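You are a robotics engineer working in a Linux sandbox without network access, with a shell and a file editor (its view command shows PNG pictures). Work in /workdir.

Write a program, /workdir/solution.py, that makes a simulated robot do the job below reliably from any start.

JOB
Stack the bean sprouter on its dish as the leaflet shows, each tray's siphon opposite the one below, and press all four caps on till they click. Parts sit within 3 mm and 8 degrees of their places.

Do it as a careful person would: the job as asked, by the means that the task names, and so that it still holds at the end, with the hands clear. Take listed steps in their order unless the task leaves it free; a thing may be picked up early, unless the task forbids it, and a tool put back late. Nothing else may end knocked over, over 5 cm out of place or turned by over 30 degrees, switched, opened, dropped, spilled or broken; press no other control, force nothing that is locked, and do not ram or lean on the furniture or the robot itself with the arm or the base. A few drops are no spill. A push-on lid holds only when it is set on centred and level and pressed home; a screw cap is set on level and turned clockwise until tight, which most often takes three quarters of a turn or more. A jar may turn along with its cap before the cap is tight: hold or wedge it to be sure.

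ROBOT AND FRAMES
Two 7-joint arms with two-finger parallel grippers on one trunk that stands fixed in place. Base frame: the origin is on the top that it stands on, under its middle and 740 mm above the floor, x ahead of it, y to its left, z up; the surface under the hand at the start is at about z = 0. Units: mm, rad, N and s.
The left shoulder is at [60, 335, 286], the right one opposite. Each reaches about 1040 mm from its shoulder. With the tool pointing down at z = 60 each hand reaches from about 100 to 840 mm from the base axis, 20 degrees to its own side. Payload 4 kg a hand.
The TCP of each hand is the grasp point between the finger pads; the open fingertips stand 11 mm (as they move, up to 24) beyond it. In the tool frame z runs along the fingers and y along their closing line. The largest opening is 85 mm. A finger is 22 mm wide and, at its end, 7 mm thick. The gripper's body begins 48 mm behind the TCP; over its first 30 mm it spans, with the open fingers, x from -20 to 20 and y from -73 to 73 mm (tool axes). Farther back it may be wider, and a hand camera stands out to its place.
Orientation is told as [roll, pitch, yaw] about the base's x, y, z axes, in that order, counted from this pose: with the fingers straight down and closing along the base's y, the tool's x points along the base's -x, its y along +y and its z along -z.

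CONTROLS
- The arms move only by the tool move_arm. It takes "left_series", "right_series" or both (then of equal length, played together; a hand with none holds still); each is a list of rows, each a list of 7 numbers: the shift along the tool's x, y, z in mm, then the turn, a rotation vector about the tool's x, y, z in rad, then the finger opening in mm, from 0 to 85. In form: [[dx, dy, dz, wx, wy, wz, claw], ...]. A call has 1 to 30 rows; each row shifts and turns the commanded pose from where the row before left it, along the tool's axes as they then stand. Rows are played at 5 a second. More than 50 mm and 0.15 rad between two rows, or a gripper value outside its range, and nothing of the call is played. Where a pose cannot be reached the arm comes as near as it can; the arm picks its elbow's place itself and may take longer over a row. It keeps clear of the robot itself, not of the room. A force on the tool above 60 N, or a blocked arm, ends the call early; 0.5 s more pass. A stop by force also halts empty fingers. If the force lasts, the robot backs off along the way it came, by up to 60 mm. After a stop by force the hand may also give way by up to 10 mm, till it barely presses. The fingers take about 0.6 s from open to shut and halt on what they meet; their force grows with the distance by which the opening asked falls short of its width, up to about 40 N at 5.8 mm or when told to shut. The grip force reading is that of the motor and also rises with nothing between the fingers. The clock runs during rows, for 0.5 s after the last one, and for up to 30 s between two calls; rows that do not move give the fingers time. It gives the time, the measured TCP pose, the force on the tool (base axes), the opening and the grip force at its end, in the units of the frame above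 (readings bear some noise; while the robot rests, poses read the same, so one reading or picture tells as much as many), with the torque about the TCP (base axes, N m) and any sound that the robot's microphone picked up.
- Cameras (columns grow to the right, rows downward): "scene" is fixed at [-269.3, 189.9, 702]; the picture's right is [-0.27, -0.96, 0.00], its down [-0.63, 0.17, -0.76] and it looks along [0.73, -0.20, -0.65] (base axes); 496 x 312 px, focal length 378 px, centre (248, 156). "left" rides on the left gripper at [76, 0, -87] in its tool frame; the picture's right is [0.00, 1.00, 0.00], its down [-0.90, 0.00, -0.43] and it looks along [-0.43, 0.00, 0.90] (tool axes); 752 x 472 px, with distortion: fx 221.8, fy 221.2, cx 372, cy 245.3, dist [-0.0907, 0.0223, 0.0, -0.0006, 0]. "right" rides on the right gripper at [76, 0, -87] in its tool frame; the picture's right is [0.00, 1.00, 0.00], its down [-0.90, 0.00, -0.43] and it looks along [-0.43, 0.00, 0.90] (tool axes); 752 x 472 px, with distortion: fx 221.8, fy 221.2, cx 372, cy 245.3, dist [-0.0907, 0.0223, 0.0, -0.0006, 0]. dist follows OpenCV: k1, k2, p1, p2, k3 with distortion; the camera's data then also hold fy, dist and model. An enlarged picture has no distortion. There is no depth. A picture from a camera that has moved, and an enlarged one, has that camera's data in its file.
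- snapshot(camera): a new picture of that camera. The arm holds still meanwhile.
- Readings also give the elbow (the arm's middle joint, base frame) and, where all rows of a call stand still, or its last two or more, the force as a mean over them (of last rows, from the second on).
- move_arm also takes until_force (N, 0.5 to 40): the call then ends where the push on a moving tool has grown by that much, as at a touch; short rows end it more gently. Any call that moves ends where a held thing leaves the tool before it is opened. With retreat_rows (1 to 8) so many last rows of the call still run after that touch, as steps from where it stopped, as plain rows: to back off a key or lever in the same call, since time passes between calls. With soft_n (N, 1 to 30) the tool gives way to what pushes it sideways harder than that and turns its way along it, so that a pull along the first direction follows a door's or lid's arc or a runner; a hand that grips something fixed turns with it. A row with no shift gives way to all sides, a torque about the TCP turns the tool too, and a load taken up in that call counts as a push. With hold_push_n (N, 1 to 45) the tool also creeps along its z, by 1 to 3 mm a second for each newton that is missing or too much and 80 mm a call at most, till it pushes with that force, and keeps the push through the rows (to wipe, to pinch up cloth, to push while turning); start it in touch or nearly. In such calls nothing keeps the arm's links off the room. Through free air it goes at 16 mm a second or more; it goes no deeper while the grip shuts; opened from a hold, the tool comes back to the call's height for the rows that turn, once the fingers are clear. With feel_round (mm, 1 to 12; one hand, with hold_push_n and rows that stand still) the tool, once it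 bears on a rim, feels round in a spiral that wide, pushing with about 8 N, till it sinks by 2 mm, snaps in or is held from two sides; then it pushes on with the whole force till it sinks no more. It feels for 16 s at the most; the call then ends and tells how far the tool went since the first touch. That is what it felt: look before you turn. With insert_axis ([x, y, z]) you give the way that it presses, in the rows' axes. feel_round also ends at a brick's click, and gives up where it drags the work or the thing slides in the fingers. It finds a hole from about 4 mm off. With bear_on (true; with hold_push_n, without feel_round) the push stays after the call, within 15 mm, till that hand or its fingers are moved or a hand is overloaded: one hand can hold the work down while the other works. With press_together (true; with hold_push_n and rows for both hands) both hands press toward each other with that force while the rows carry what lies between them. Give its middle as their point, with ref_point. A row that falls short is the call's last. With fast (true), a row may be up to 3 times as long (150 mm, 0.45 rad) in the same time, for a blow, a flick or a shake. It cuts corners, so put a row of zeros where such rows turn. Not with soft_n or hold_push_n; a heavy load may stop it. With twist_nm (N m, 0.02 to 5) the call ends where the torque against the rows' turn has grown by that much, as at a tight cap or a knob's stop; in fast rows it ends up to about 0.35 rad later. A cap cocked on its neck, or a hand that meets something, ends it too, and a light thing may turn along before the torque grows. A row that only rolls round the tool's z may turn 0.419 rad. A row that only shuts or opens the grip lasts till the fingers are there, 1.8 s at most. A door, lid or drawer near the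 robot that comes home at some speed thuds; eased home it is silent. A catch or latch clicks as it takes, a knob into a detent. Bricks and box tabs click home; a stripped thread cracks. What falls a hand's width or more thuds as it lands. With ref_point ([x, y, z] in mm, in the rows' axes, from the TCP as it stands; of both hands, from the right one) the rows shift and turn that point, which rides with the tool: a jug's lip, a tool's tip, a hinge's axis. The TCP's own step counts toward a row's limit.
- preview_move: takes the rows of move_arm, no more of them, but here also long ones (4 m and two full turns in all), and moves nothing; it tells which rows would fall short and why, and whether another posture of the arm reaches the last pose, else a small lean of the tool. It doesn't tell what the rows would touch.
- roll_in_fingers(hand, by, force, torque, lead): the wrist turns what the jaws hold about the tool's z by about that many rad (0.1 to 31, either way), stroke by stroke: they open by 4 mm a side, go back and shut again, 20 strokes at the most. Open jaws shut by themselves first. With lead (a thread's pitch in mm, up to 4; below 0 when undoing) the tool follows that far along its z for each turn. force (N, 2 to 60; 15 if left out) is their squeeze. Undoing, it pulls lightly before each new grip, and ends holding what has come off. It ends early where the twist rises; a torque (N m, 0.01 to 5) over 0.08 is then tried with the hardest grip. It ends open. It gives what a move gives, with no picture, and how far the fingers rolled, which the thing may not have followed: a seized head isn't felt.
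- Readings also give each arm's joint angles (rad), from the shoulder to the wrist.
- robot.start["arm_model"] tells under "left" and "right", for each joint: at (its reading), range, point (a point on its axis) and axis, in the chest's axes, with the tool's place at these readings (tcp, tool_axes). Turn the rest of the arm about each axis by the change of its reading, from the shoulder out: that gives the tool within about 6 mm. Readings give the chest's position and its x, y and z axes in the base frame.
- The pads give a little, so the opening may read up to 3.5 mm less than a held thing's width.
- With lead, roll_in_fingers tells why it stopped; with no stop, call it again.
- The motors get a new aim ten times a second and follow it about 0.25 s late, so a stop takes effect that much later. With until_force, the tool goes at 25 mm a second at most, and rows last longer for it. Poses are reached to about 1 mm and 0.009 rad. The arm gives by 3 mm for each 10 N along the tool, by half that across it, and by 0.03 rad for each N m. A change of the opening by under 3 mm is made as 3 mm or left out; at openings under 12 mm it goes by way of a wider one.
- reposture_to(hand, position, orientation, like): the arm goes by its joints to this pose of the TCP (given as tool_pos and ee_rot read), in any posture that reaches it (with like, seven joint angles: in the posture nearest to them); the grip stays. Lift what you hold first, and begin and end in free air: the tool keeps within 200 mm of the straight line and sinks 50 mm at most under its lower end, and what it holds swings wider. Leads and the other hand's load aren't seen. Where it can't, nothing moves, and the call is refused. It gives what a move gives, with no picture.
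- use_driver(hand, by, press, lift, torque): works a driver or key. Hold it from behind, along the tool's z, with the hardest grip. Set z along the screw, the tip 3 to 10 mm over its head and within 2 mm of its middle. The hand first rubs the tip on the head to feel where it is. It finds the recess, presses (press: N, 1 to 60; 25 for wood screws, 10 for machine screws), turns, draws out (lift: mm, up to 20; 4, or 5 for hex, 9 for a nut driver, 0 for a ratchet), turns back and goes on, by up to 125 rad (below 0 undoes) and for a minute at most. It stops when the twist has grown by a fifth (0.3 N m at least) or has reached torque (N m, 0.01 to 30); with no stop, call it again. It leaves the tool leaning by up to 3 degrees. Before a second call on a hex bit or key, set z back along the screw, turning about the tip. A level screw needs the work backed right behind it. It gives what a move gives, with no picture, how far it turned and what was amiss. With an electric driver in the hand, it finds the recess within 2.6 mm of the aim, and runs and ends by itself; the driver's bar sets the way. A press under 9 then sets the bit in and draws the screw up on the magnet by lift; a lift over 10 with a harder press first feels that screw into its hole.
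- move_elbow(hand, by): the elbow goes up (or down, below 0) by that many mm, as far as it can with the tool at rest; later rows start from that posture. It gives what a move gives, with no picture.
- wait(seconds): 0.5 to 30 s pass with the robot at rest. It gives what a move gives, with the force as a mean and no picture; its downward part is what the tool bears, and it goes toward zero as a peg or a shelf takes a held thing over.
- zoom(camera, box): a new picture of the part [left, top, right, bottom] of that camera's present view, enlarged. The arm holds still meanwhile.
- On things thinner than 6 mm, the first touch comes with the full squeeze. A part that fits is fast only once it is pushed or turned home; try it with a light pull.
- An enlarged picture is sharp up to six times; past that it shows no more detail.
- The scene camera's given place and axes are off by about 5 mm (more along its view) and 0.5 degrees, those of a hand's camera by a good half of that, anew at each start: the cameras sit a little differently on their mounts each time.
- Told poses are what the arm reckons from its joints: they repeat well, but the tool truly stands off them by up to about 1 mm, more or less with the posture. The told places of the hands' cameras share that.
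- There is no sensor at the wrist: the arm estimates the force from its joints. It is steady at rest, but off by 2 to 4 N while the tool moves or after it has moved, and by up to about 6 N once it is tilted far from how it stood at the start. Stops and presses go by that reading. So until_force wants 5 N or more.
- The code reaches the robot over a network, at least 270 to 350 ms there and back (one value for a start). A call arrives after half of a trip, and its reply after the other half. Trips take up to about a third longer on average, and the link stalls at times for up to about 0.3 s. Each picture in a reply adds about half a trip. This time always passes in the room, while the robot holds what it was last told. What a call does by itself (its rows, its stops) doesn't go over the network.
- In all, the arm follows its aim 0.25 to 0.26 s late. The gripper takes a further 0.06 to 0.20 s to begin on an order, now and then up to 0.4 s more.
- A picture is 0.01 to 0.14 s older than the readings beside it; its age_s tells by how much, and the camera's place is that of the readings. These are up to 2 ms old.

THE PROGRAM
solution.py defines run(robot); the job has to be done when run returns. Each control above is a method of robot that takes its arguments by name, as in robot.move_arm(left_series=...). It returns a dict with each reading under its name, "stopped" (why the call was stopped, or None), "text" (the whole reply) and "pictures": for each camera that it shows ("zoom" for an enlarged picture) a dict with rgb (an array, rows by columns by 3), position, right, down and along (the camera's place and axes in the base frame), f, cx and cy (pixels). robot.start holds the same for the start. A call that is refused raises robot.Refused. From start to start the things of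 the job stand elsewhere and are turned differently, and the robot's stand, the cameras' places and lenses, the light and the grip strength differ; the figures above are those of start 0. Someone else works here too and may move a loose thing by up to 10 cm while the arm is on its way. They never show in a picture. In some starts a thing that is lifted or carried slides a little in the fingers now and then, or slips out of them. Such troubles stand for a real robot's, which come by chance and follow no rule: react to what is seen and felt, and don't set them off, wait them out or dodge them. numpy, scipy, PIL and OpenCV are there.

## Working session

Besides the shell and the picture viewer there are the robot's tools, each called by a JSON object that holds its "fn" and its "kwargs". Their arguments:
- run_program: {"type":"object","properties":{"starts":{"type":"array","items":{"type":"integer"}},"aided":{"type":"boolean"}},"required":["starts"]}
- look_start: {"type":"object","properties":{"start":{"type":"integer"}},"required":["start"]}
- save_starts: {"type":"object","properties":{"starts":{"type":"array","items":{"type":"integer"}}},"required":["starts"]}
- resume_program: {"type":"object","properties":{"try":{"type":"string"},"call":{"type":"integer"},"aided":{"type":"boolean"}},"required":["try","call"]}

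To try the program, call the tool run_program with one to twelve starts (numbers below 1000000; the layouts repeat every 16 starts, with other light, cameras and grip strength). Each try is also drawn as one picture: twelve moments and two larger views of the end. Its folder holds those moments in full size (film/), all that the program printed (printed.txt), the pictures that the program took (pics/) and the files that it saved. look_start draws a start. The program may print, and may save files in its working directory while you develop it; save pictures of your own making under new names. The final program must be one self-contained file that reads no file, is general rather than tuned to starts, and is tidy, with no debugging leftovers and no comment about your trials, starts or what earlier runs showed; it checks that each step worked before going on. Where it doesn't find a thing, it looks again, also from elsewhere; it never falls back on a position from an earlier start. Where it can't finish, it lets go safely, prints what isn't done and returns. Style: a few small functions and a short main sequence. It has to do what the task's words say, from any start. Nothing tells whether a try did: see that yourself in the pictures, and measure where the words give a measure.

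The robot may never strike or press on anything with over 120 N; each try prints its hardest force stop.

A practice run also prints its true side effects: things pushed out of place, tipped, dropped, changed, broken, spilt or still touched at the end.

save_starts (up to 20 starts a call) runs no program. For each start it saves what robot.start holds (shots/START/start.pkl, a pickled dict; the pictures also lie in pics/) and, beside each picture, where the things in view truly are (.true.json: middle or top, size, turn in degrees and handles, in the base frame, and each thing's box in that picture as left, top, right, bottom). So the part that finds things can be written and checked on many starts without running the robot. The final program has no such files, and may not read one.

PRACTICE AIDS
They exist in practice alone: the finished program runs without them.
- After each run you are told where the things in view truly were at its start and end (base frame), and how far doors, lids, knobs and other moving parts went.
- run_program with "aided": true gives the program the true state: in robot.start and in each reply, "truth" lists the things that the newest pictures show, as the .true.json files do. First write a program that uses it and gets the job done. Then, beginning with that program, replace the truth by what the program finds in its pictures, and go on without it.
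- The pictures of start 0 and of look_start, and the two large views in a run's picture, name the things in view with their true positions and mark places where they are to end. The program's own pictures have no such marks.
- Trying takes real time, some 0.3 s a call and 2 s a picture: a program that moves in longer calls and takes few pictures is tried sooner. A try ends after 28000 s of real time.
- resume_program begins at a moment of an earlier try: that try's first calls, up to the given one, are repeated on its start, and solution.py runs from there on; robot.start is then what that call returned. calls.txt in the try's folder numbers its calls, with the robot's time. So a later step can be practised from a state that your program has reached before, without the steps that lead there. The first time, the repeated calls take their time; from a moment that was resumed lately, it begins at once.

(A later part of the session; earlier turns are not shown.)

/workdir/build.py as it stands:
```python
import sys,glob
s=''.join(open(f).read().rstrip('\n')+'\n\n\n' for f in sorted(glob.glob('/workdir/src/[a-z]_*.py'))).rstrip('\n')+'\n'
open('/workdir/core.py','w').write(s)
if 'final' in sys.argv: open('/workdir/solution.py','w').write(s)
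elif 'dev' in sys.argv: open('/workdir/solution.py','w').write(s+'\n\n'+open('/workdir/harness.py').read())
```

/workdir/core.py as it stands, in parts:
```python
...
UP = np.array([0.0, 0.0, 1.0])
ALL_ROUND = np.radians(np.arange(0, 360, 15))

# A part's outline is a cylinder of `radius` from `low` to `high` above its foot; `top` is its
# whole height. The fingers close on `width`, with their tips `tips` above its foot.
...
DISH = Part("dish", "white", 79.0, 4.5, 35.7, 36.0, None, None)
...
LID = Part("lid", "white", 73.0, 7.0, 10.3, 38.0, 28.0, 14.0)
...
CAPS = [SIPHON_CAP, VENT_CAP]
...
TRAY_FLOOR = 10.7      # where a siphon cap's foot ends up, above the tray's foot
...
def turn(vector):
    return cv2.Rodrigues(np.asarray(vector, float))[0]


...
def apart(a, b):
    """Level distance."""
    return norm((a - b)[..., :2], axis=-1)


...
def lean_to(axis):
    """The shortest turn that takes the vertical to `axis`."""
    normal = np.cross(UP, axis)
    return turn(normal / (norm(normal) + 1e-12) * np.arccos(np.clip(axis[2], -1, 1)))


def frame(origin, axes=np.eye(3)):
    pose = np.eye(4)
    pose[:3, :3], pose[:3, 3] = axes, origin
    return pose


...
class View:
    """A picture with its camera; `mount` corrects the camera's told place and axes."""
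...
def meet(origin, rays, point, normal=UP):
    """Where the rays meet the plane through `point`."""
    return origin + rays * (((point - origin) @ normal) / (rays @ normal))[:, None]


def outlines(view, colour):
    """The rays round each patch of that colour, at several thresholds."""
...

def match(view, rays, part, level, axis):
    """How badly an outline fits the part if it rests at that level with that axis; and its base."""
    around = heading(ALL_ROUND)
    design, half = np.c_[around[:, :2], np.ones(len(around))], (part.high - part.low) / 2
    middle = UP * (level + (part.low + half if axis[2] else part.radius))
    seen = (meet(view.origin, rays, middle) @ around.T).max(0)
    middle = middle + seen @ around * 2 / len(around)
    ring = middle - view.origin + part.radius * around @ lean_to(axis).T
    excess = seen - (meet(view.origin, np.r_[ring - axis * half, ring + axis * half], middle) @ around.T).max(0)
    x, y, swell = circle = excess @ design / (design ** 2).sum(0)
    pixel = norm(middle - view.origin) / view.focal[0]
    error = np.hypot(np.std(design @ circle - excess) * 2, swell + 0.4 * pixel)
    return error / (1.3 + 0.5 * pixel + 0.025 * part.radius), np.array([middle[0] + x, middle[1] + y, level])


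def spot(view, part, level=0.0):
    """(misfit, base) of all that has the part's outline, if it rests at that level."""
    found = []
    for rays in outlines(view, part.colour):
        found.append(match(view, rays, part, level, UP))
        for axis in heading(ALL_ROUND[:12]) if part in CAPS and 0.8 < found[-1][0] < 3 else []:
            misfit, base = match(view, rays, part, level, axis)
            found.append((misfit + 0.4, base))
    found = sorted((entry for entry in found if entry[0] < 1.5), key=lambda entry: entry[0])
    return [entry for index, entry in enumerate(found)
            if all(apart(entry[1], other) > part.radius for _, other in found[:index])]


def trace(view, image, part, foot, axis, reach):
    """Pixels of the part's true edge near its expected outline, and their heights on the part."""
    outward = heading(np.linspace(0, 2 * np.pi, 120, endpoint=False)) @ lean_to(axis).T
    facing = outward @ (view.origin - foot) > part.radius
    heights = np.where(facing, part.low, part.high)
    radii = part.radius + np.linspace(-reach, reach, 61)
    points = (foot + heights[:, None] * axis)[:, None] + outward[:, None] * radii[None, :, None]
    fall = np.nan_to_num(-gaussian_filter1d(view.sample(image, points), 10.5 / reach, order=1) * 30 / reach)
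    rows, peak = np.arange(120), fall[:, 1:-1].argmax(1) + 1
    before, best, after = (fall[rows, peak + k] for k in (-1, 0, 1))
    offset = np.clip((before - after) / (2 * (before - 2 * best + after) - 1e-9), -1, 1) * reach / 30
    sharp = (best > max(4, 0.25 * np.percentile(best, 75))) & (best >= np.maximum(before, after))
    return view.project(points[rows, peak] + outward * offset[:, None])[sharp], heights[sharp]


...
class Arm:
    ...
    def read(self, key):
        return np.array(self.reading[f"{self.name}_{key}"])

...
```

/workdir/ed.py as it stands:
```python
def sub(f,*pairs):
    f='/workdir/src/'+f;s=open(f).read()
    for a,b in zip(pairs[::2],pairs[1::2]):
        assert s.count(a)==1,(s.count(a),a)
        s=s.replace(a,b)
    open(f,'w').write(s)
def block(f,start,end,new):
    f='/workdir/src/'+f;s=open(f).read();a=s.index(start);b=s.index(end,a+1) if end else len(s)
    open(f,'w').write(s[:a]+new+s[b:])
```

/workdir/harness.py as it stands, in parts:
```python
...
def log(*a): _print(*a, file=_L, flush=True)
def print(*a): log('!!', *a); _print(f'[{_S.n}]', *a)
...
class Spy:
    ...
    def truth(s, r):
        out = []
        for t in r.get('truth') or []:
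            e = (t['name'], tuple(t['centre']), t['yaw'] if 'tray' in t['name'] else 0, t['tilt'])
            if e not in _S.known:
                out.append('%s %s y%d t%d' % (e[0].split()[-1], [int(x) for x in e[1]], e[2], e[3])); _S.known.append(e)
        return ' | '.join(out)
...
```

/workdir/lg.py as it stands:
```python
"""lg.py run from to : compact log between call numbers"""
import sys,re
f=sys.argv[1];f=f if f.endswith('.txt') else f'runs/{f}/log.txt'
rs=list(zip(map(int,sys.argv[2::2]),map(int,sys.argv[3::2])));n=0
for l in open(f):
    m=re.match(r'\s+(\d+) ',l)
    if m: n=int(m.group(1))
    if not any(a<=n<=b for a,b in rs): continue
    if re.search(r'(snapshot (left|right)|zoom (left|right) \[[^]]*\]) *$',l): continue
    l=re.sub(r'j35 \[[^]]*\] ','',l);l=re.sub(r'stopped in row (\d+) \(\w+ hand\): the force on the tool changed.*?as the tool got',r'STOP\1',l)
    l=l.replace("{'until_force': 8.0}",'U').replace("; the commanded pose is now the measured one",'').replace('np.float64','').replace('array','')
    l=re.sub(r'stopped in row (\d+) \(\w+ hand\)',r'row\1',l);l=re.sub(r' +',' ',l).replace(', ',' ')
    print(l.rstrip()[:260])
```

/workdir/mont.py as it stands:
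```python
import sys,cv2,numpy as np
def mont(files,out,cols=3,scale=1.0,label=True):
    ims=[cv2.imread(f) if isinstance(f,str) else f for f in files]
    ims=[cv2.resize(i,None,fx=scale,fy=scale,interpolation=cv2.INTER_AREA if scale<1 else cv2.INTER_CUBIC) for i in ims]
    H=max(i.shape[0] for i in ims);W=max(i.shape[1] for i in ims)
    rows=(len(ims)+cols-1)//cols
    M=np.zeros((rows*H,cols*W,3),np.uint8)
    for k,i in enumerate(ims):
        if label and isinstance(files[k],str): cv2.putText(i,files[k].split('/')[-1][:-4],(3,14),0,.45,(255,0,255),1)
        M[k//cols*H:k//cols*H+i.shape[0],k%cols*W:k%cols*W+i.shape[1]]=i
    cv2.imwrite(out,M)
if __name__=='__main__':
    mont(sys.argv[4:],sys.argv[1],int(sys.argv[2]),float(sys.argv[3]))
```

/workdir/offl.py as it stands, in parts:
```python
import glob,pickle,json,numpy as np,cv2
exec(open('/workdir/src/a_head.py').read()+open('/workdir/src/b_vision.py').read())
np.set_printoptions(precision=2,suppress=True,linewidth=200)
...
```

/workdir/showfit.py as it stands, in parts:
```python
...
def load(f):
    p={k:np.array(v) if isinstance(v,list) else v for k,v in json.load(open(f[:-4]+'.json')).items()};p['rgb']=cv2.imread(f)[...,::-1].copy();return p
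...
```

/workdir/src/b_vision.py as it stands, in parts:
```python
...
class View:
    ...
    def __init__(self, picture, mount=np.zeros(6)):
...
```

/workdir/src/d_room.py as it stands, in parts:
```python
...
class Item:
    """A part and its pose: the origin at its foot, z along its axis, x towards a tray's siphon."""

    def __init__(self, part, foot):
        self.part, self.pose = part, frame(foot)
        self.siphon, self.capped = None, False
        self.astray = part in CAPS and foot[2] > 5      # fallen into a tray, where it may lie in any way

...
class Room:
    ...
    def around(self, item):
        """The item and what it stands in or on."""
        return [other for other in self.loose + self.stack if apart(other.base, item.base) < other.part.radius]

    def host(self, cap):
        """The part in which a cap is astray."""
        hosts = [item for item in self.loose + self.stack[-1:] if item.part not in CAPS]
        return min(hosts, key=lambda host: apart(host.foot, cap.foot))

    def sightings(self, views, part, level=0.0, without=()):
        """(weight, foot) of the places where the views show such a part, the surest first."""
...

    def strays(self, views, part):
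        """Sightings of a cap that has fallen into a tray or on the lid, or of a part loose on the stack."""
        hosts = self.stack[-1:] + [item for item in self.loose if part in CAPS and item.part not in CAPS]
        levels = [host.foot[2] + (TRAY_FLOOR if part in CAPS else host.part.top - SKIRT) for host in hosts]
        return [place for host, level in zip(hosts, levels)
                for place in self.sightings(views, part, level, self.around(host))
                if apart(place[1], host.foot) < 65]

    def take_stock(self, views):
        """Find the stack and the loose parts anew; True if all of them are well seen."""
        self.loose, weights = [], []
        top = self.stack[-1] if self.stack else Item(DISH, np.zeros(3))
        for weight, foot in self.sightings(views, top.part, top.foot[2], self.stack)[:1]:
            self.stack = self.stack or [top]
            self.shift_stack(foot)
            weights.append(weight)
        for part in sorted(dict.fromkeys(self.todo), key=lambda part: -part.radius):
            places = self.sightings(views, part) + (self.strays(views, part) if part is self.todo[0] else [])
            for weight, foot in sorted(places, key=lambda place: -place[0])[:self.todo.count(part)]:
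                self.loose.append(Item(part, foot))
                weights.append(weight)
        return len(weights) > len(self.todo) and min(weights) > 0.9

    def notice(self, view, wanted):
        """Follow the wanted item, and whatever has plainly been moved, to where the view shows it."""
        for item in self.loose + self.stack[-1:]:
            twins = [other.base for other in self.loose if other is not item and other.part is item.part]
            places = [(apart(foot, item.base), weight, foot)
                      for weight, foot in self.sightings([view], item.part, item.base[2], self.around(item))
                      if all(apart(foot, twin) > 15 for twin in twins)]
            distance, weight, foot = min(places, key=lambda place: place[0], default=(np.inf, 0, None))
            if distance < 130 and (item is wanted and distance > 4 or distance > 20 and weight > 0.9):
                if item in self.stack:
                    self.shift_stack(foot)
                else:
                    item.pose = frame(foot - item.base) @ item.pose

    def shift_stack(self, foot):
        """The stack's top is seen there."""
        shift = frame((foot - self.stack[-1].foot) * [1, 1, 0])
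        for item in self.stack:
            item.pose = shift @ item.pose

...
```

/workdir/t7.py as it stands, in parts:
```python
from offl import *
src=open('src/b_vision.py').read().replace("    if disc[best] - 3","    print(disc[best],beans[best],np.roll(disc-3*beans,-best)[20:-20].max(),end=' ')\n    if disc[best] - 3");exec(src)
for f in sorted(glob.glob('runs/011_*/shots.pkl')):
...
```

View /tmp/m.png

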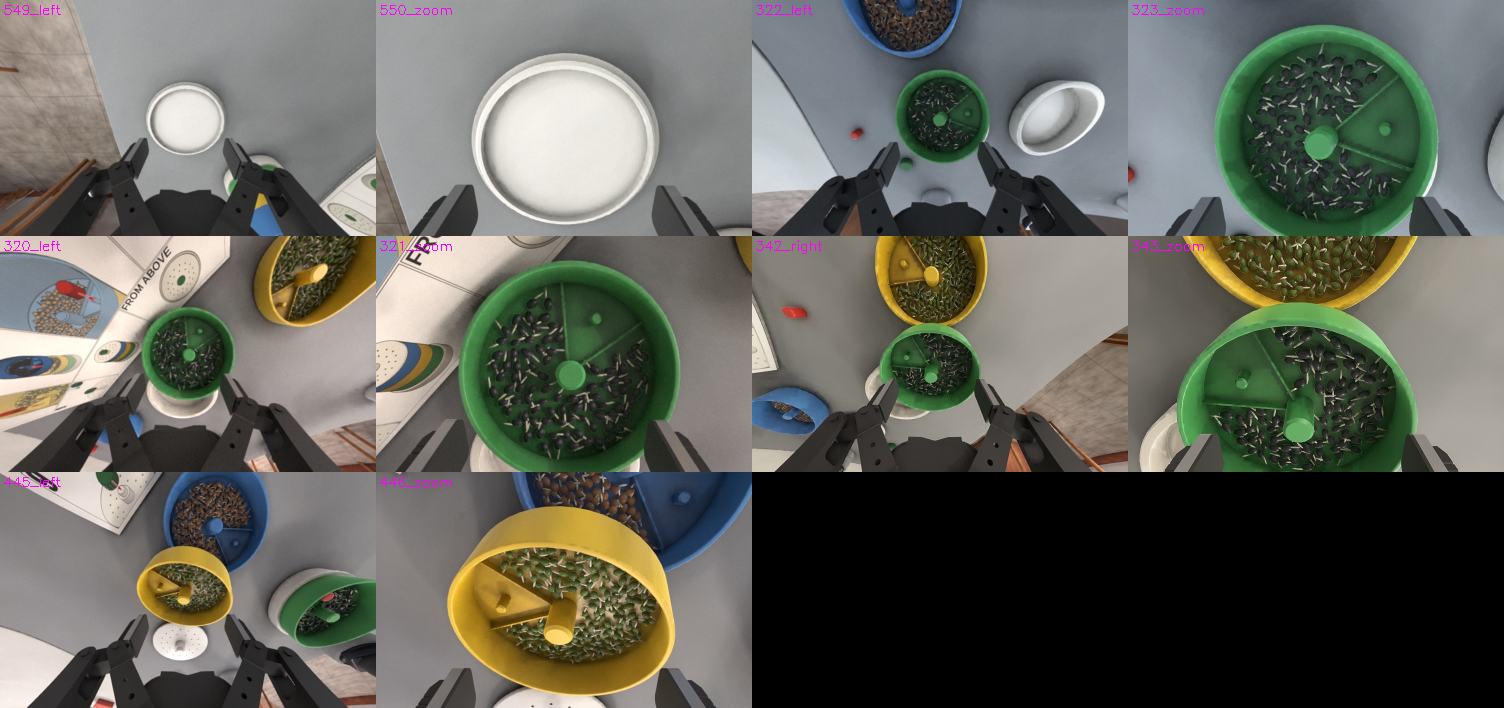

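```bash
cd /workdir && cat > /tmp/e.py <<'EOF'
from ed import *
block('b_vision.py', 'def match(', 'def spot(', '''def overhang(view, rays, part, middle, axis):
    """How far an outline stands out, all round, beyond that of the part with this middle and axis."""
    half = axis * (part.high - part.low) / 2
    ring = middle - view.origin + part.radius * AROUND @ lean_to(axis).T
    seen, due = (meet(view.origin, each, middle) @ AROUND.T for each in (rays, np.r_[ring - half, ring + half]))
    return seen.max(0) - due.max(0)


def match(view, rays, part, level, axis):
    """How badly an outline fits the part if it rests at that level with that axis; and its base."""
    middle = UP * (level + ((part.low + part.high) / 2 if axis[2] else part.radius))
    middle = middle + (meet(view.origin, rays, middle) @ AROUND.T).max(0) @ AROUND * 2 / len(AROUND)
    excess, design = overhang(view, rays, part, middle, axis), AROUND + UP
    x, y, swell = circle = excess @ design / (design ** 2).sum(0)
    pixel = norm(middle - view.origin) / view.focal[0]
    error = np.hypot(np.std(design @ circle - excess) * 2, swell + 0.4 * pixel)
    return error / (1.3 + 0.5 * pixel + 0.025 * part.radius), np.array([middle[0] + x, middle[1] + y, level])


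''')
sub('b_vision.py', 'def trace(', '''def fit_askew(views, part, base):
    """(weight, foot, axis) of a tray or lid near `base` that may lie on other things, from all views."""
    stem, candidates = (part.low + part.high) / 2, [list(outlines(view, part.colour)) for view in views]

    def axis(x):
        return turn([x[3] / 100, x[4] / 100, 0]) @ UP

    def errors(x, view, rays):
        return overhang(view, rays, part, x[:3], axis(x)) + 0.4 * norm(x[:3] - view.origin) / view.focal[0]

    def misfit(x, outline):
        return np.sqrt(np.mean(errors(x, *outline) ** 2)) / 2.5

    x = np.r_[base + UP * stem, 0, 0]
    for limit in (14, 5, 2.5, 1.5):
        nearest = [min(((view, rays) for rays in each), key=lambda outline: misfit(x, outline))
                   for view, each in zip(views, candidates) if each]
        chosen = [outline for outline in nearest if misfit(x, outline) < limit]
        if len(chosen) < 2:
            return 0.0, base, UP
        x = least_squares(lambda x: np.concatenate([errors(x, *outline) for outline in chosen]), x,
                          loss="cauchy", f_scale=limit).x
    return sum(1.5 - misfit(x, outline) for outline in chosen) - 1, x[:3] - axis(x) * stem, axis(x)


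def trace(''')
sub('a_head.py', 'ALL_ROUND = np.radians(np.arange(0, 360, 15))\n', 'ALL_ROUND = np.radians(np.arange(0, 360, 15))\nAROUND = np.c_[np.cos(ALL_ROUND), np.sin(ALL_ROUND), 0 * ALL_ROUND]\n')
EOF
PYTHONPATH=. python3 /tmp/e.py; sed -i 's/heading(ALL_ROUND\(\[[^]]*\]\)\?)/AROUND\1/g' src/*.py; grep -n "AROUND" src/*.py | cut -c1-170; python3 build.py dev
cat > surv.py <<'EOF'
"""load the survey views of a run"""
import re,glob,json,cv2,numpy as np
from core import *
np.set_printoptions(precision=2,suppress=True,linewidth=200)
def pic(f):
    j=json.load(open(f[:-4]+'.json'));j['rgb']=cv2.imread(f)[...,::-1].copy();j['position']=np.array(j['position']);return j
def surveys(run):
    files=[f for f in sorted(glob.glob(f'runs/{run}/pics/*.png')) if re.search(r'_(left|right)\.png',f) and '/000_' not in f]
    mounts={'left':np.zeros(6),'right':np.zeros(6)};k=0;cur=None;out=[];g=None;truth={};first=[];n=0
    for l in open(f'runs/{run}/log.txt'):
        if l.startswith('> gauge'): g=l.split()[2]
        if 'fit_mount' in l: mounts[g]=np.array([float(x) for x in re.search(r'array\(\[([^]]*)\]',l).group(1).split(',')])
        if l.startswith('> survey'): cur=first;first=[];tr=[]
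        m=re.match(r'\s+(\d+) snapshot (\w+)',l)
        if m:
            n=int(m.group(1));v=View(pic(files[k]),mounts[m.group(2)]);v.file=files[k];k+=1
            if cur is not None: cur.append(v)
            elif not out: first.append(v)
        for t in re.findall(r'(tray|lid) (\[[^]]*\]) y(-?\d+) t(\d+)',l): truth['last']=(t[0],eval(t[1]),int(t[3]))
        if l.startswith('  stock'): out.append((n,cur,eval(l[8:]),truth.get('last')));cur=None
    return out
EOF
cat > t21.py <<'EOF'
from surv import *
import time,sys
P={p.name:p for p in [DISH,LID,*TRAYS,*CAPS]}
for s in (2,4,6,9,12,13):
    run=f'027_start{s}';S=surveys(run);log=open(f'runs/{run}/log.txt').read()
    for m in re.finditer(r'\n\s+(\d+) t\d+ [^\n]*\n!! Trouble: the (\w+ tray|lid) slipped',log):
        n=int(m.group(1));part=P[m.group(2)];_,views,stock,truth=next(x for x in S if x[0]>n)
        print(s,n,part.name,'truth',truth,len(views),'views; stock',[x[1] for x in stock if x[0] in(part.name,'dish')])
        for vs in (views[:2],views[:4],views)[:1+(len(views)>2)+(len(views)>4)]:
            for level in (0,40,110):
                f=sorted([e for v in vs for e in spot(v,part,level)],key=lambda e:e[0])[:1]
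                for mis,base in f:
                    t=time.time();w,foot,axis=fit_askew(vs,part,base)
                    print('    ',len(vs),level,'%.2f'%mis,base.round(),'-> w %.2f'%w,(foot+axis*part.top/2).round(),'tilt %.0f'%np.degrees(np.arccos(axis[2])),'%.1fs'%(time.time()-t))
EOF
python3 t21.py
```

```text
src/a_head.py:18:AROUND = np.c_[np.cos(ALL_ROUND), np.sin(ALL_ROUND), 0 * ALL_ROUND]
src/b_vision.py:72:    ring = middle - view.origin + part.radius * AROUND @ lean_to(axis).T
src/b_vision.py:73:    seen, due = (meet(view.origin, each, middle) @ AROUND.T for each in (rays, np.r_[ring - half, ring + half]))
src/b_vision.py:80:    middle = middle + (meet(view.origin, rays, middle) @ AROUND.T).max(0) @ AROUND * 2 / len(AROUND)
src/b_vision.py:81:    excess, design = overhang(view, rays, part, middle, axis), AROUND + UP
src/b_vision.py:93:        for axis in AROUND[:12] if part in CAPS and 0.8 < found[-1][0] < 3 else []:
src/b_vision.py:234:    rings = np.multiply.outer([0.1, 0.25, 0.4, 0.75], cap.radius * AROUND @ lean_to(axis).T)
src/c_arm.py:143:        ring = AROUND * (item.part.radius + 16)
src/d_room.py:67:    centres = np.r_[AROUND[::2] * (part.radius - 22), [[0, 0, 0]]] + UP * 23
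2 47 green tray truth ('tray', [199, -150, 23], 0) 11 views; stock [[497, 65, 0], [297, -156, 0]]
     2 40 1.00 [ 310. -157.   40.] -> w 0.53 [ 305. -154.   47.] tilt 21 0.1s
     4 0 1.50 [ 296. -148.    0.] -> w 1.58 [ 304. -155.   46.] tilt 22 0.1s
     4 40 0.91 [ 307. -159.   40.] -> w 1.45 [ 304. -155.   47.] tilt 22 0.1s
     11 0 1.28 [ 297. -156.    0.] -> w 4.79 [ 304. -155.   46.] tilt 22 0.4s
     11 40 0.55 [ 310. -153.   40.] -> w 4.79 [ 304. -155.   46.] tilt 22 0.3s
2 213 yellow tray truth ('tray', [497, 97, 97], 0) 11 views; stock [[496, 65, 0], [498, 93, 67]]
     2 110 1.30 [495. 113. 110.] -> w 0.00 [495. 113. 132.] tilt 0 0.0s
     4 110 1.23 [491. 114. 110.] -> w 1.32 [496. 103. 109.] tilt 1 0.1s
     11 110 1.23 [491.  98. 110.] -> w 6.72 [498.  95.  96.] tilt 0 0.3s
2 389 lid truth ('lid', [674, 250, 19], 180) 4 views; stock [[499, 64, 0], [688, 251, 0]]
     4 0 0.46 [688. 251.   0.] -> w 0.00 [688. 251.  19.] tilt 0 0.4s
     4 40 0.64 [666. 253.  40.] -> w 0.00 [666. 253.  59.] tilt 0 0.4s
4 51 green tray truth ('tray', [364, 320, 40], 17) 12 views; stock [[350, 93, 0], [363, 324, 0]]
     2 0 0.78 [362. 325.   0.] -> w 1.02 [363. 322.  37.] tilt 16 0.1s
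     2 40 1.22 [373. 319.  40.] -> w 1.02 [363. 322.  37.] tilt 16 0.1s
     4 0 0.69 [363. 324.   0.] -> w 2.27 [362. 322.  31.] tilt 15 0.1s
     4 40 1.07 [369. 318.  40.] -> w 2.00 [363. 322.  37.] tilt 16 0.1s
     12 0 0.69 [363. 324.   0.] -> w 3.84 [364. 321.  38.] tilt 15 0.3s
     12 40 1.07 [369. 318.  40.] -> w 3.84 [364. 321.  38.] tilt 15 0.3s
6 53 green tray truth ('tray', [136, -215, 41], 17) 10 views; stock [[183, -84, 0], [130, -215, 0]]
     4 0 1.41 [ 126. -213.    0.] -> w 1.64 [ 137. -215.   39.] tilt 13 0.1s
     10 0 1.21 [ 130. -215.    0.] -> w 4.52 [ 137. -215.   39.] tilt 13 0.2s
6 201 yellow tray truth ('tray', [346, -525, 31], 7) 10 views; stock [[185, -87, 0], [346, -527, 0]]
     2 0 0.72 [ 346. -527.    0.] -> w 0.00 [ 346. -527.   22.] tilt 0 0.1s
     2 40 0.91 [ 357. -505.   40.] -> w 0.00 [ 357. -505.   62.] tilt 0 0.0s
     4 0 0.72 [ 346. -527.    0.] -> w 0.00 [ 346. -527.   22.] tilt 0 0.2s
     4 40 0.91 [ 357. -505.   40.] -> w 0.00 [ 357. -505.   62.] tilt 0 0.1s
     10 0 0.72 [ 346. -527.    0.] -> w 2.02 [ 346. -525.   27.] tilt 7 0.4s
     10 40 0.91 [ 357. -505.   40.] -> w 1.43 [ 348. -522.   31.] tilt 8 0.4s
6 296 blue tray truth ('tray', [215, 151, 40], 16) 10 views; stock [[186, -87, 0], [211, 149, 0]]
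     4 0 1.49 [209. 145.   0.] -> w 1.81 [216. 151.  41.] tilt 16 0.1s
     10 0 1.02 [211. 149.   0.] -> w 5.47 [216. 151.  41.] tilt 15 0.2s
6 401 lid truth ('lid', [-707, -90, -721], 0) 10 views; stock [[183, -91, 0]]
9 50 green tray truth ('tray', [514, -28, 44], 20) 12 views; stock [[450, 52, 0], [518, -23, 0]]
     2 0 1.32 [518. -13.   0.] -> w 1.17 [515. -28.  44.] tilt 20 0.0s
     2 40 1.16 [514. -37.  40.] -> w 1.06 [515. -28.  45.] tilt 19 0.1s
     4 0 1.32 [518. -13.   0.] -> w 2.64 [515. -28.  43.] tilt 20 0.1s
     4 40 1.16 [514. -37.  40.] -> w 2.64 [515. -28.  43.] tilt 20 0.1s
     12 0 1.06 [518. -23.   0.] -> w 8.31 [514. -28.  44.] tilt 20 0.3s
     12 40 0.75 [518. -36.  40.] -> w 8.25 [515. -28.  44.] tilt 20 0.3s
12 65 green tray truth ('tray', [594, -118, 63], 4) 11 views; stock [[485, -100, 0], [613, -119, 0]]
     2 40 0.49 [ 597. -118.   40.] -> w 0.77 [ 596. -118.   62.] tilt 4 0.1s
     4 40 0.49 [ 597. -118.   40.] -> w 1.66 [ 596. -119.   62.] tilt 5 0.1s
     11 0 1.38 [ 613. -119.    0.] -> w 6.08 [ 596. -119.   62.] tilt 5 0.3s
     11 40 0.49 [ 597. -118.   40.] -> w 6.08 [ 596. -119.   62.] tilt 5 0.3s
13 65 green tray truth ('tray', [209, -303, 36], 12) 12 views; stock [[207, 30, 0], [202, -310, 0]]
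     2 0 0.87 [ 203. -305.    0.] -> w 1.23 [ 209. -304.   33.] tilt 12 0.1s
     2 40 1.47 [ 227. -302.   40.] -> w 1.31 [ 209. -303.   34.] tilt 11 0.1s
     4 0 0.86 [ 201. -306.    0.] -> w 2.24 [ 208. -305.   33.] tilt 12 0.1s
     4 40 1.36 [ 223. -304.   40.] -> w 2.22 [ 208. -305.   33.] tilt 11 0.1s
     12 0 0.79 [ 202. -310.    0.] -> w 4.34 [ 208. -304.   36.] tilt 10 0.3s
     12 40 1.13 [ 220. -292.   40.] -> w 4.34 [ 208. -304.   36.] tilt 10 0.3s
13 172 yellow tray truth ('tray', [431, 197, 47], 23) 12 views; stock [[207, 31, 0], [429, 195, 0]]
     2 0 1.22 [429. 195.   0.] -> w 0.90 [432. 196.  44.] tilt 21 0.1s
     2 40 0.45 [433. 202.  40.] -> w 0.90 [432. 196.  44.] tilt 21 0.1s
     4 0 1.22 [429. 195.   0.] -> w 2.35 [431. 195.  44.] tilt 21 0.2s
     4 40 0.41 [429. 202.  40.] -> w 2.35 [431. 195.  44.] tilt 21 0.2s
     12 0 1.22 [429. 195.   0.] -> w 5.42 [431. 195.  46.] tilt 20 0.4s
     12 40 0.41 [429. 202.  40.] -> w 5.42 [431. 195.  46.] tilt 20 0.5s
```

```bash
cd /workdir && cat > /tmp/e.py <<'EOF'
from ed import *
sub('b_vision.py', "for outline in chosen) - 1, x[:3]", "for outline in chosen), x[:3]")
sub('d_room.py', """    def __init__(self, part, foot):
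        self.part, self.pose = part, frame(foot)
""", """    def __init__(self, part, foot, axis=UP):
        self.part, self.pose = part, frame(foot, lean_to(axis))
""")
block('d_room.py', '    def strays(', '    def notice(', '''    def strays(self, views, part):
        """Sightings of a fallen part: of a cap in a tray or on the lid, of a tray or the lid on anything."""
        if part not in CAPS:
            fits = [fit_askew(views, part, foot) for level in range(0, 160, 40)
                    for _, foot in self.sightings(views, part, level, self.stack)[:1]]
            return [(weight, foot, axis) for weight, foot, axis in fits if weight and axis[2] > 0.7]
        return [place for host in self.stack[-1:] + self.loose if host.part not in CAPS
                for place in self.sightings(views, part, host.foot[2] + TRAY_FLOOR, self.around(host))
                if apart(place[1], host.foot) < 65]

    def take_stock(self, views):
        """Find the stack and the loose parts anew; True if all of them are well seen."""
        self.loose = []
        top = self.stack[-1] if self.stack else Item(DISH, np.zeros(3))
        found = [place for place in self.sightings(views, top.part, top.foot[2], self.stack)
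                 if not self.stack or apart(place[1], top.foot) < 130][:1]
        for _, foot in found:
            self.stack = self.stack or [top]
            self.shift_stack(foot)
        for part in sorted(dict.fromkeys(self.todo), key=lambda part: -part.radius):
            places = self.sightings(views, part) + (self.strays(views, part) if part is self.todo[0] else [])
            places = sorted(places, key=lambda place: -place[0])[:self.todo.count(part)]
            self.loose += [Item(part, *place[1:]) for place in places]
            found += places
        return len(found) > len(self.todo) and all(place[0] > 0.9 for place in found)

''')
sub('d_room.py', """        for item in self.loose + self.stack[-1:]:
            twins =""", """        for item in self.loose + self.stack[-1:]:
            if item.upright and item.axis[2] < 0.997:
                continue
            twins =""")
EOF
PYTHONPATH=. python3 /tmp/e.py; python3 build.py dev; sed -n '/def notice/,/def shift_stack/p' src/d_room.py; timeout 550 python3 mock.py $(seq 0 15) 2>&1 | tail -16
```

```text
    def notice(self, view, wanted):
        """Follow the wanted item, and whatever has plainly been moved, to where the view shows it."""
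        for item in self.loose + self.stack[-1:]:
            if item.upright and item.axis[2] < 0.997:
                continue
            twins = [other.base for other in self.loose if other is not item and other.part is item.part]
            places = [(apart(foot, item.base), weight, foot)
                      for weight, foot in self.sightings([view], item.part, item.base[2], self.around(item))
                      if all(apart(foot, twin) > 15 for twin in twins)]
            distance, weight, foot = min(places, key=lambda place: place[0], default=(np.inf, 0, None))
            if distance < 130 and (item is wanted and distance > 4 or distance > 20 and weight > 0.9):
                if item in self.stack:
                    self.shift_stack(foot)
                else:
                    item.pose = frame(foot - item.base) @ item.pose

    def shift_stack(self, foot):
layout 0 8 [511. -62.] sim 460 cpu 16
layout 1 8 [480.  45.] sim 474 cpu 17
layout 2 8 [497.  67.] sim 429 cpu 14
layout 3 8 [202. 146.] sim 447 cpu 8
layout 4 8 [350.  97.] sim 420 cpu 11
layout 5 8 [221.  94.] sim 443 cpu 11
layout 6 8 [186. -89.] sim 485 cpu 9
layout 7 8 [451. -51.] sim 405 cpu 10
layout 8 8 [421.  65.] sim 368 cpu 3
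layout 9 8 [451.  52.] sim 371 cpu 3
layout 10 8 [449.   3.] sim 417 cpu 13
layout 11 8 [214. 101.] sim 407 cpu 3
layout 12 8 [483. -96.] sim 464 cpu 11
layout 13 8 [205.  32.] sim 413 cpu 7
layout 14 8 [448.  83.] sim 408 cpu 12
layout 15 8 [506.   3.] sim 464 cpu 12
```

```bash
cd /workdir && python3 build.py dev; cat probe5.py >> solution.py
```

```text
(no output)
```

{"fn": "run_program", "kwargs": {"starts": [4,9,12,13,8,14], "aided": true}}

```text
start 4: the program ran to its end; ended at 1133 s after 378 calls; force stops 0; side effects: none; picture: runs/028_start4/film.png
truly, at the start (base frame, mm): drip dish middle [349.0, 95.0, 18.0], turned -105.0 degrees; sprouting tray middle [260.0, -230.0, 23.0], turned -145.0 degrees; sprouting tray middle [578.0, -296.0, 23.0], turned 79.0 degrees; sprouting tray middle [532.0, 368.0, 23.0], turned -22.0 degrees; sprouter lid middle [320.0, 289.0, 19.0], turned -94.0 degrees; siphon cap middle [237.0, -375.0, 11.0], turned -39.0 degrees; siphon cap middle [413.0, -127.0, 11.0], turned -121.0 degrees; siphon cap middle [313.0, 508.0, 11.0], turned 117.0 degrees; vent cap middle [222.0, 406.0, 9.0], turned -169.0 degrees; leaflet middle [643.0, 31.0, 133.0], turned -94.0 degrees
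truly, at the end (base frame, mm): drip dish middle [349.0, 95.0, 18.0], turned -105.0 degrees; sprouting tray middle [349.0, 96.0, 52.0], turned -150.0 degrees; sprouting tray middle [252.0, 32.0, 59.0], turned 135.0 degrees; sprouting tray middle [532.0, 368.0, 23.0], turned -22.0 degrees; sprouter lid middle [319.0, 288.0, 19.0], turned -94.0 degrees; siphon cap middle [237.0, -375.0, 11.0], turned -39.0 degrees; siphon cap middle [310.0, 74.0, 51.0], turned -46.0 degrees; siphon cap middle [313.0, 508.0, 11.0], turned 117.0 degrees; vent cap middle [222.0, 406.0, 9.0], turned -169.0 degrees
[46] Trouble: the fingers met something on the way to the green tray.
[71] DROP green tray on lid off 25 [339. 302.  78.]
[72] Trouble: the green tray slipped out of the fingers.
[173] DROP yellow tray on green tray off 97 [267.  42. 113.]
[174] Trouble: the yellow tray slipped out of the fingers.
[217] Trouble: the yellow tray was not found.
[257] Trouble: the yellow tray was not found.
[297] Trouble: the yellow tray was not found.
[337] Trouble: the yellow tray was not found.
[377] Trouble: the yellow tray was not found.
[377] Giving up: the yellow tray could not be put on. Not put on: yellow tray, siphon cap, blue tray, siphon cap, lid, vent cap.

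start 9: the program ran to its end; ended at 1428 s after 512 calls; force stops 0; side effects: none; picture: runs/028_start9/film.png
truly, at the start (base frame, mm): drip dish middle [450.0, 52.0, 18.0], turned -120.0 degrees; sprouting tray middle [126.0, -176.0, 23.0], turned -111.0 degrees; sprouting tray middle [473.0, -247.0, 23.0], turned 107.0 degrees; sprouting tray middle [490.0, 293.0, 23.0], turned -115.0 degrees; sprouter lid middle [213.0, 189.0, 19.0], turned -130.0 degrees; siphon cap middle [377.0, -368.0, 11.0], turned 24.0 degrees; siphon cap middle [607.0, -376.0, 11.0], turned 39.0 degrees; siphon cap middle [474.0, 527.0, 11.0], turned -148.0 degrees; vent cap middle [515.0, 447.0, 9.0], turned 112.0 degrees; leaflet middle [674.0, 28.0, 133.0], turned -90.0 degrees
truly, at the end (base frame, mm): drip dish middle [450.0, 52.0, 18.0], turned -120.0 degrees; sprouting tray middle [452.0, 52.0, 52.0], turned -44.0 degrees; sprouting tray middle [451.0, 52.0, 90.0], turned 136.0 degrees; sprouting tray middle [452.0, 50.0, 128.0], turned -45.0 degrees; sprouter lid middle [193.0, 241.0, 21.0], turned -92.0 degrees; siphon cap middle [484.0, 19.0, 127.0], turned 152.0 degrees; vent cap middle [515.0, 447.0, 9.0], turned 112.0 degrees
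[49] DROP green tray on dish off 86 [503. -15.  94.]
[50] Trouble: the green tray slipped out of the fingers.
[142] DROP yellow tray on siphon cap off 62 [ 555. -408.   82.]
[143] Trouble: the yellow tray slipped out of the fingers.
[234] DROP blue tray on lid off 104 [300. 131. 106.]
[235] Trouble: the blue tray slipped out of the fingers.
[332] Trouble: the lid was not found.
[347] DROP lid on blue tray off 53 [413.  87. 201.]
[348] Trouble: the lid slipped out of the fingers.
[391] Trouble: the lid was not found.
[431] Trouble: the lid was not found.
[471] Trouble: the lid was not found.
[511] Trouble: the lid was not found.
[511] Giving up: the lid could not be put on. Not put on: lid, vent cap.

start 12: the program ran to its end; ended at 986 s after 399 calls; force stops 0; side effects: none; picture: runs/028_start12/film.png
truly, at the start (base frame, mm): drip dish middle [484.0, -98.0, 18.0], turned 3.0 degrees; sprouting tray middle [977.0, -59.0, 23.0], turned 85.0 degrees; sprouting tray middle [712.0, -52.0, 23.0], turned 95.0 degrees; sprouting tray middle [257.0, 140.0, 23.0], turned -25.0 degrees; sprouter lid middle [251.0, -44.0, 19.0], turned 4.0 degrees; siphon cap middle [1000.0, 156.0, 11.0], turned 12.0 degrees; siphon cap middle [547.0, 147.0, 11.0], turned -11.0 degrees; siphon cap middle [121.0, 79.0, 11.0], turned 99.0 degrees; vent cap middle [186.0, -162.0, 9.0], turned -122.0 degrees; leaflet middle [573.0, 310.0, 133.0], turned 6.0 degrees
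truly, at the end (base frame, mm): 
[63] DROP green tray on siphon cap off 15 [125.  61.  70.]
[64] Trouble: the green tray slipped out of the fingers.
[187] DROP yellow tray on lid off 45 [289. -74. 107.]
[188] Trouble: the yellow tray slipped out of the fingers.
[295] DROP blue tray on yellow tray off 79 [ 528. -166.  153.]
[296] Trouble: the blue tray slipped out of the fingers.
[315] Trouble: the fingers met something on the way to the blue tray.
[335] Trouble: the fingers met something on the way to the blue tray.
[355] Trouble: the fingers met something on the way to the blue tray.
[375] Trouble: the fingers met something on the way to the blue tray.
[395] Trouble: the fingers met something on the way to the blue tray.
[395] Giving up: the blue tray could not be put on. Not put on: blue tray, siphon cap, lid, vent cap.

start 13: the program ran to its end; ended at 1250 s after 498 calls; force stops 0; side effects: none; picture: runs/028_start13/film.png
truly, at the start (base frame, mm): drip dish middle [211.0, 33.0, 18.0], turned -116.0 degrees; sprouting tray middle [249.0, -206.0, 23.0], turned 9.0 degrees; sprouting tray middle [579.0, -349.0, 23.0], turned -18.0 degrees; sprouting tray middle [471.0, 95.0, 23.0], turned -165.0 degrees; sprouter lid middle [324.0, 322.0, 19.0], turned 110.0 degrees; siphon cap middle [429.0, -144.0, 11.0], turned 63.0 degrees; siphon cap middle [207.0, -318.0, 11.0], turned 172.0 degrees; siphon cap middle [352.0, 128.0, 11.0], turned -19.0 degrees; vent cap middle [203.0, 461.0, 9.0], turned -167.0 degrees; leaflet middle [676.0, 3.0, 133.0], turned -90.0 degrees
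truly, at the end (base frame, mm): drip dish middle [211.0, 33.0, 18.0], turned -116.0 degrees; sprouting tray middle [211.0, 33.0, 52.0], turned -15.0 degrees; sprouting tray middle [212.0, 32.0, 90.0], turned 164.0 degrees; sprouting tray middle [211.0, 33.0, 128.0], turned -15.0 degrees; sprouter lid middle [212.0, 33.0, 162.0], turned 125.0 degrees; vent cap middle [212.0, 33.0, 180.0], turned 141.0 degrees
[64] DROP green tray on siphon cap off 11 [ 208. -308.   71.]
[65] Trouble: the green tray slipped out of the fingers.
[168] DROP yellow tray on blue tray off 103 [432. 185.  93.]
[169] Trouble: the yellow tray slipped out of the fingers.
[269] Trouble: the blue tray was not found.
[290] DROP blue tray on yellow tray off 27 [188.  39. 159.]
[291] Trouble: the blue tray slipped out of the fingers.
[333] Trouble: the blue tray was not found.
[496] The sprouter is stacked and all four caps have clicked.

start 8: the program ran to its end; ended at 1174 s after 472 calls; force stops 0; side effects: none; picture: runs/028_start8/film.png
truly, at the start (base frame, mm): drip dish middle [416.0, 67.0, 18.0], turned -171.0 degrees; sprouting tray middle [357.0, -208.0, 23.0], turned -70.0 degrees; sprouting tray middle [566.0, -293.0, 23.0], turned -88.0 degrees; sprouting tray middle [566.0, 404.0, 23.0], turned 78.0 degrees; sprouter lid middle [298.0, 274.0, 19.0], turned -83.0 degrees; siphon cap middle [458.0, -335.0, 11.0], turned -14.0 degrees; siphon cap middle [356.0, -435.0, 11.0], turned 112.0 degrees; siphon cap middle [505.0, 208.0, 11.0], turned 170.0 degrees; vent cap middle [442.0, 528.0, 9.0], turned -36.0 degrees; leaflet middle [674.0, 28.0, 133.0], turned -90.0 degrees
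truly, at the end (base frame, mm): drip dish middle [416.0, 67.0, 18.0], turned -171.0 degrees; sprouting tray middle [417.0, 69.0, 128.0], turned -59.0 degrees; sprouter lid middle [417.0, 70.0, 162.0], turned -142.0 degrees; vent cap middle [417.0, 70.0, 180.0], turned -110.0 degrees
[49] DROP green tray on dish off 73 [469. 115.  77.]
[50] Trouble: the green tray slipped out of the fingers.
[152] DROP yellow tray on siphon cap off 55 [ 422. -376.   70.]
[153] Trouble: the yellow tray slipped out of the fingers.
[254] DROP blue tray on lid off 62 [297. 336.  92.]
[255] Trouble: the blue tray slipped out of the fingers.
[308] Trouble: something lies where the blue tray was to be set down.
[380] DROP lid on blue tray off 20 [398.  76. 220.]
[381] Trouble: the lid slipped out of the fingers.
[471] The sprouter is stacked and all four caps have clicked.

start 14: the program ran to its end; ended at 1726 s after 641 calls; force stops 0; side effects: none; picture: runs/028_start14/film.png
truly, at the start (base frame, mm): drip dish middle [447.0, 87.0, 18.0], turned -174.0 degrees; sprouting tray middle [542.0, -161.0, 23.0], turned 166.0 degrees; sprouting tray middle [701.0, 71.0, 23.0], turned -175.0 degrees; sprouting tray middle [245.0, 69.0, 23.0], turned -83.0 degrees; sprouter lid middle [302.0, -219.0, 19.0], turned 37.0 degrees; siphon cap middle [864.0, -107.0, 11.0], turned 50.0 degrees; siphon cap middle [863.0, 148.0, 11.0], turned -26.0 degrees; vent cap middle [106.0, -61.0, 9.0], turned 67.0 degrees; leaflet middle [536.0, 323.0, 133.0], turned -2.0 degrees
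truly, at the end (base frame, mm): drip dish middle [447.0, 87.0, 18.0], turned -174.0 degrees; sprouting tray middle [448.0, 87.0, 52.0], turned -104.0 degrees; sprouting tray middle [448.0, 88.0, 90.0], turned 80.0 degrees; sprouting tray middle [447.0, 86.0, 128.0], turned -100.0 degrees; sprouter lid middle [559.0, 125.0, 70.0], turned -61.0 degrees; siphon cap middle [439.0, 42.0, 127.0], turned 42.0 degrees; vent cap middle [119.0, -66.0, 9.0], turned 67.0 degrees
[46] DROP green tray on lid off 79 [ 310. -140.   80.]
[47] Trouble: the green tray slipped out of the fingers.
[146] DROP yellow tray on green tray off 16 [439.  73. 144.]
[147] Trouble: the yellow tray slipped out of the fingers.
[262] DROP blue tray on vent cap off 34 [137. -71.  87.]
[263] Trouble: the blue tray slipped out of the fingers.
[379] Trouble: the siphon cap did not click.
[439] DROP lid on blue tray off 41 [482. 111. 190.]
[440] Trouble: the lid slipped out of the fingers.
[481] Trouble: the lid was not found.
[521] Trouble: the lid was not found.
[561] Trouble: the lid was not found.
[600] Trouble: the lid was not found.
[640] Trouble: the lid was not found.
[640] Giving up: the lid could not be put on. Not put on: lid, vent cap.
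```

```bash
cd /workdir; for s in 4 9 12 14; do grep -o "\(tray\|lid\) \[[^]]*\] y[-0-9]* t[0-9]*" runs/028_start$s/log.txt | tail -2; echo; done; python3 lg.py 028_start12 294 318 | cut -c1-220; echo =====;  python3 lg.py 028_start14 352 381 | cut -c1-200
```

```text
tray [349, 96, 52] y-150 t0
tray [252, 32, 59] y135 t39

lid [194, 241, 21] y0 t158
lid [193, 241, 21] y0 t158

tray [637, -302, 22] y-75 t180
tray [637, -302, 23] y-75 t180

lid [559, 125, 71] y0 t64
lid [559, 125, 70] y0 t64

 294 t724 repo r [528.6 -166.5 210.7] [ 0. -0. -2.8] F [-0.9 -0.9 -1.0] g 20.0 35.6 tray [529 -166 186] y-65 t0
 295 t725 repo r [529.0 -165.9 200.0] [ 0. -0. -2.8] F [-1.1 -0.8 -1.0] g 20.0 35.7 tray [529 -165 176] y-65 t0
!! DROP blue tray on yellow tray off 79 [ 528. -166. 153.]
 296 t726 move r [529.0 -165.9 199.3] [ 0. -0. -2.81] F [-1.3 -0.6 0.2] g 34.7 0.2 tray [647 -303 29] y-170 t175
!! Trouble: the blue tray slipped out of the fingers.
> free_hands
 297 t728 move r [528.6 -165.9 249.9] [ 0. -0. -2.81] F [-0.7 -0.9 0.9] g 34.7 0.2 tray [636 -302 23] y-75 t180
 298 t730 move r [528.1 -166.0 285.3] [ 0. -0. -2.81] F [-1.1 -0.9 0.0] g 85.1 0.0
> survey
 299 t733 repo r [449.3 -320.2 641.2] [0. 0.79 3.14] F [-1.4 -1.4 0.9] g 85.1 0.0
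 300 t735 repo l [399.4 270.1 399.5] [ 0. -0. -3.14] F [1.4 -1.7 0.2] g 85.1 0.0
 302 t738 repo l [450.5 319.8 639.7] [-0. 0.79 -3.14] F [3.7 -3.8 2.5] g 85.1 0.1
 303 t740 repo r [399.7 -269.8 400.6] [ 0. 0. -3.14] F [-1.6 -0.4 0.3] g 85.1 0.1
 305 t742 repo r [450.2 -319.8 641.0] [0. 0.78 3.14] F [-1.5 -1.3 1.2] g 85.1 0.1
 306 t750 repo l [430.0 199.5 399.6] [ 0. 0. -1.57] F [0.6 -1.4 0.6] g 85.1 0.1
 308 t756 repo l [450.0 320.2 639.9] [ 0.01 0.78 -3.14] F [2.4 -3.8 1.8] g 85.1 0.1
 309 t763 repo r [430.0 -199.4 400.1] [-0. 0. 1.58] F [-0.8 -1.8 0.0] g 85.1 0.1
 stock [('dish' [486 -99 0]) ('green tray' [485 -97 29]) ('yellow tray' [484 -99 67]) ('blue tray' [635 -305 0]) ('lid' [253 -45 0]) ('vent cap' [188 -162 0]) ('siphon cap' [1007 152 0])]
> approach blue tray[ 635.18 -305.23 0. ]
 311 t767 repo r [635.2 -305.5 131.5] [ 0.01 -0. 1.31] F [-0.4 -0.6 -0.1] g 85.1 0.1
 fit blue tray from [ 635.18 -305.23 0. ] to [ 636.41 -304.64 -5.93] axis [-0.26 0.13] share 1.00
 find_siphon None
> take right blue tray[ 636.41 -304.64 -5.93] [ 636.2 -304.54 40.37]
 314 t769 move r [635.4 -303.9 95.3] [-0. 0.01 1.31] F [-0.8 -1.5 0.7] g 38.3 0.0
 315 t772 move r [636.5 -304.9 60.6] [-0. 0.01 1.31] F [-1.8 -2.7 1.8] g 38.9 0.6 U STOP12 tray [636 -302 22] y-75 t180
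!! Trouble: the fingers met something on the way to the blue tray.
> free_hands
 316 t775 move r [636.0 -304.0 110.9] [-0.01 0.01 1.31] F [-1.0 -1.1 0.2] g 38.3 0.1
 317 t776 move r [634.9 -303.0 146.4] [-0.01 0. 1.31] F [-1.8 -1.3 0.4] g 85.1 0.0
> survey
 318 t780 repo r [602.1 -307.0 423.2] [-0.32 0.24 2.19] F [-1.2 -0.5 -0.9] g 85.1 0.1
=====
 352 t880 move r [711.5 -164.6 100.4] [ 0. 0. -2.88] F [-1.3 2.7 0.0] g 17.7 43.9 cap [713 -165 81] y0 t0
> press_on right
> line_up right
 353 t882 repo r [711.6 -164.3 159.0] [ 0. 0. -2.88] F [-0.2 2.1 0.7] g 17.7 44.1 cap [713 -164 139] y0 t0
 354 t885 repo r [439.4 41.8 196.1] [ 0. 0.01 -2.1 ] F [0.6 2.1 0.0] g 17.7 43.9 cap [441 43 176] y0 t0
 fit blue tray from [447.82 86.21 105.3 ] to [446.57 86. 105.34] axis [ 0. -0.] share 0.86
 find_siphon (([490.68 96.4  129.34]) (13.3) (45.31))
 357 t888 repo r [491.4 96.5 195.8] [ 0. 0. -2.62] F [1.0 0.9 -1.3] g 17.7 43.9 cap [493 97 176] y0 t0
 fit siphon cap from [491.3 96.69 165.2 ] to [490.78 96.6 165.15] axis [ 0.17 -0.05] share 0.85
> lower right [491.21 96.33 146.65]
 359 t892 move r [491.2 96.5 169.0] [ 0. 0. -2.62] F [0.3 2.3 0.2] g 17.7 43.9 U cap [493 97 149] y0 t0
 360 t896 move r [491.4 96.5 149.0] [ 0. 0. -2.62] F [-0.7 1.2 1.6] g 17.7 43.3 U STOP14 cap [493 97 129] y0 t0
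 short by 2.3
 361 t897 move r [491.5 96.5 148.9] [ 0. 0. -2.62] F [-0.6 1.3 1.1] g 29.6 0.0
 362 t898 move r [490.6 96.4 171.1] [ 0. 0. -2.62] F [0.4 0.9 0.0] g 29.6 0.0
 363 t900 move r [490.8 96.5 171.1] [ 0. 0. -2.62] F [0.4 1.0 0.0] g 0.0 35.4
 364 t903 move r [491.4 97.0 163.8] [ 0. 0. -2.62] F [0.5 1.7 0.9] g 0.0 33.9 U STOP7 cap [494 97 129] y0 t0
 365 t904 move r [490.9 96.7 163.7] [ 0. 0. -2.62] F [0.6 1.1 5.1] g 0.0 33.8
 366 t905 move r [490.9 96.7 163.6] [ 0. 0. -2.62] F [-0.8 -0.3 9.4] g 0.0 33.6
 367 t906 move r [491.0 96.8 163.6] [-0. 0.01 -2.62] F [-0.7 0.2 13.3] g 0.0 33.6 tray [448 87 128] y-100 t0
 368 t907 move r [490.9 96.8 163.5] [-0. 0.01 -2.62] F [-0.7 -1.1 17.5] g 0.0 33.5 cap [493 98 129] y0 t0
 369 t909 move r [491.0 96.9 163.5] [-0. 0.01 -2.62] F [-1.9 -2.3 21.9] g 0.0 33.7
 370 t910 move r [491.0 97.0 163.4] [-0. 0.01 -2.62] F [-3.2 -3.7 26.2] g 0.0 34.6 tray [448 88 90] y80 t0
 371 t911 move r [491.1 97.0 163.4] [-0. 0.02 -2.62] F [-3.5 -3.4 30.0] g 0.0 33.8 cap [494 98 129] y0 t0
 372 t912 move r [491.2 97.1 163.3] [-0. 0.02 -2.62] F [-4.7 -4.7 34.2] g 0.0 34.0
 373 t913 move r [491.3 97.2 163.4] [-0. 0.02 -2.62] F [-5.9 -5.9 38.6] g 0.0 34.0 tray [449 87 128] y-100 t0
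 374 t915 move r [491.5 97.3 163.4] [-0.01 0.02 -2.62] F [-5.6 -5.2 40.8] g 0.0 34.1 tray [449 88 90] y80 t0
 375 t916 move r [491.6 97.5 163.3] [-0. 0.02 -2.62] F [-5.6 -6.4 44.6] g 0.0 33.5
 376 t917 move r [491.7 97.7 163.3] [-0. 0.02 -2.62] F [-6.8 -7.6 48.9] g 0.0 34.0 tray [449 88 128] y-100 t0 | cap [494 99 129] y0 t0
 377 t921 move r [490.1 98.1 166.8] [ 0. 0. -2.62] F [0.1 0.9 0.0] g 0.0 35.4 cap [456 133 89] y0 t0
 378 t923 move r [488.7 98.7 216.9] [ 0. 0. -2.62] F [0.6 0.9 -0.2] g 0.0 35.5
 379 t924 move r [487.2 99.7 251.9] [ 0. 0. -2.62] F [0.9 1.0 0.6] g 84.7 0.0
!! Trouble: the siphon cap did not click.
> free_hands
> survey
 380 t927 repo r [551.5 -115.7 477.9] [-0.04 0.39 -2.88] F [0.2 2.0 0.0] g 84.7 0.0
 381 t929 repo r [449.7 -320.3 640.2] [0. 0.79 3.14] F [1.0 2.2 0.1] g 84.7 0.1
```

```bash
cd /workdir && python3 mont.py /tmp/m.png 2 0.9 $(for s in 4 9 12 14; do ls runs/028_start$s/film/* | tail -1; done); ls runs/028_start4/film
```

```text
00_0s.png
01_37s.png
02_80s.png
03_126s.png
04_186s.png
05_270s.png
06_376s.png
07_528s.png
08_731s.png
09_856s.png
10_1004s.png
11_1133s.png
```

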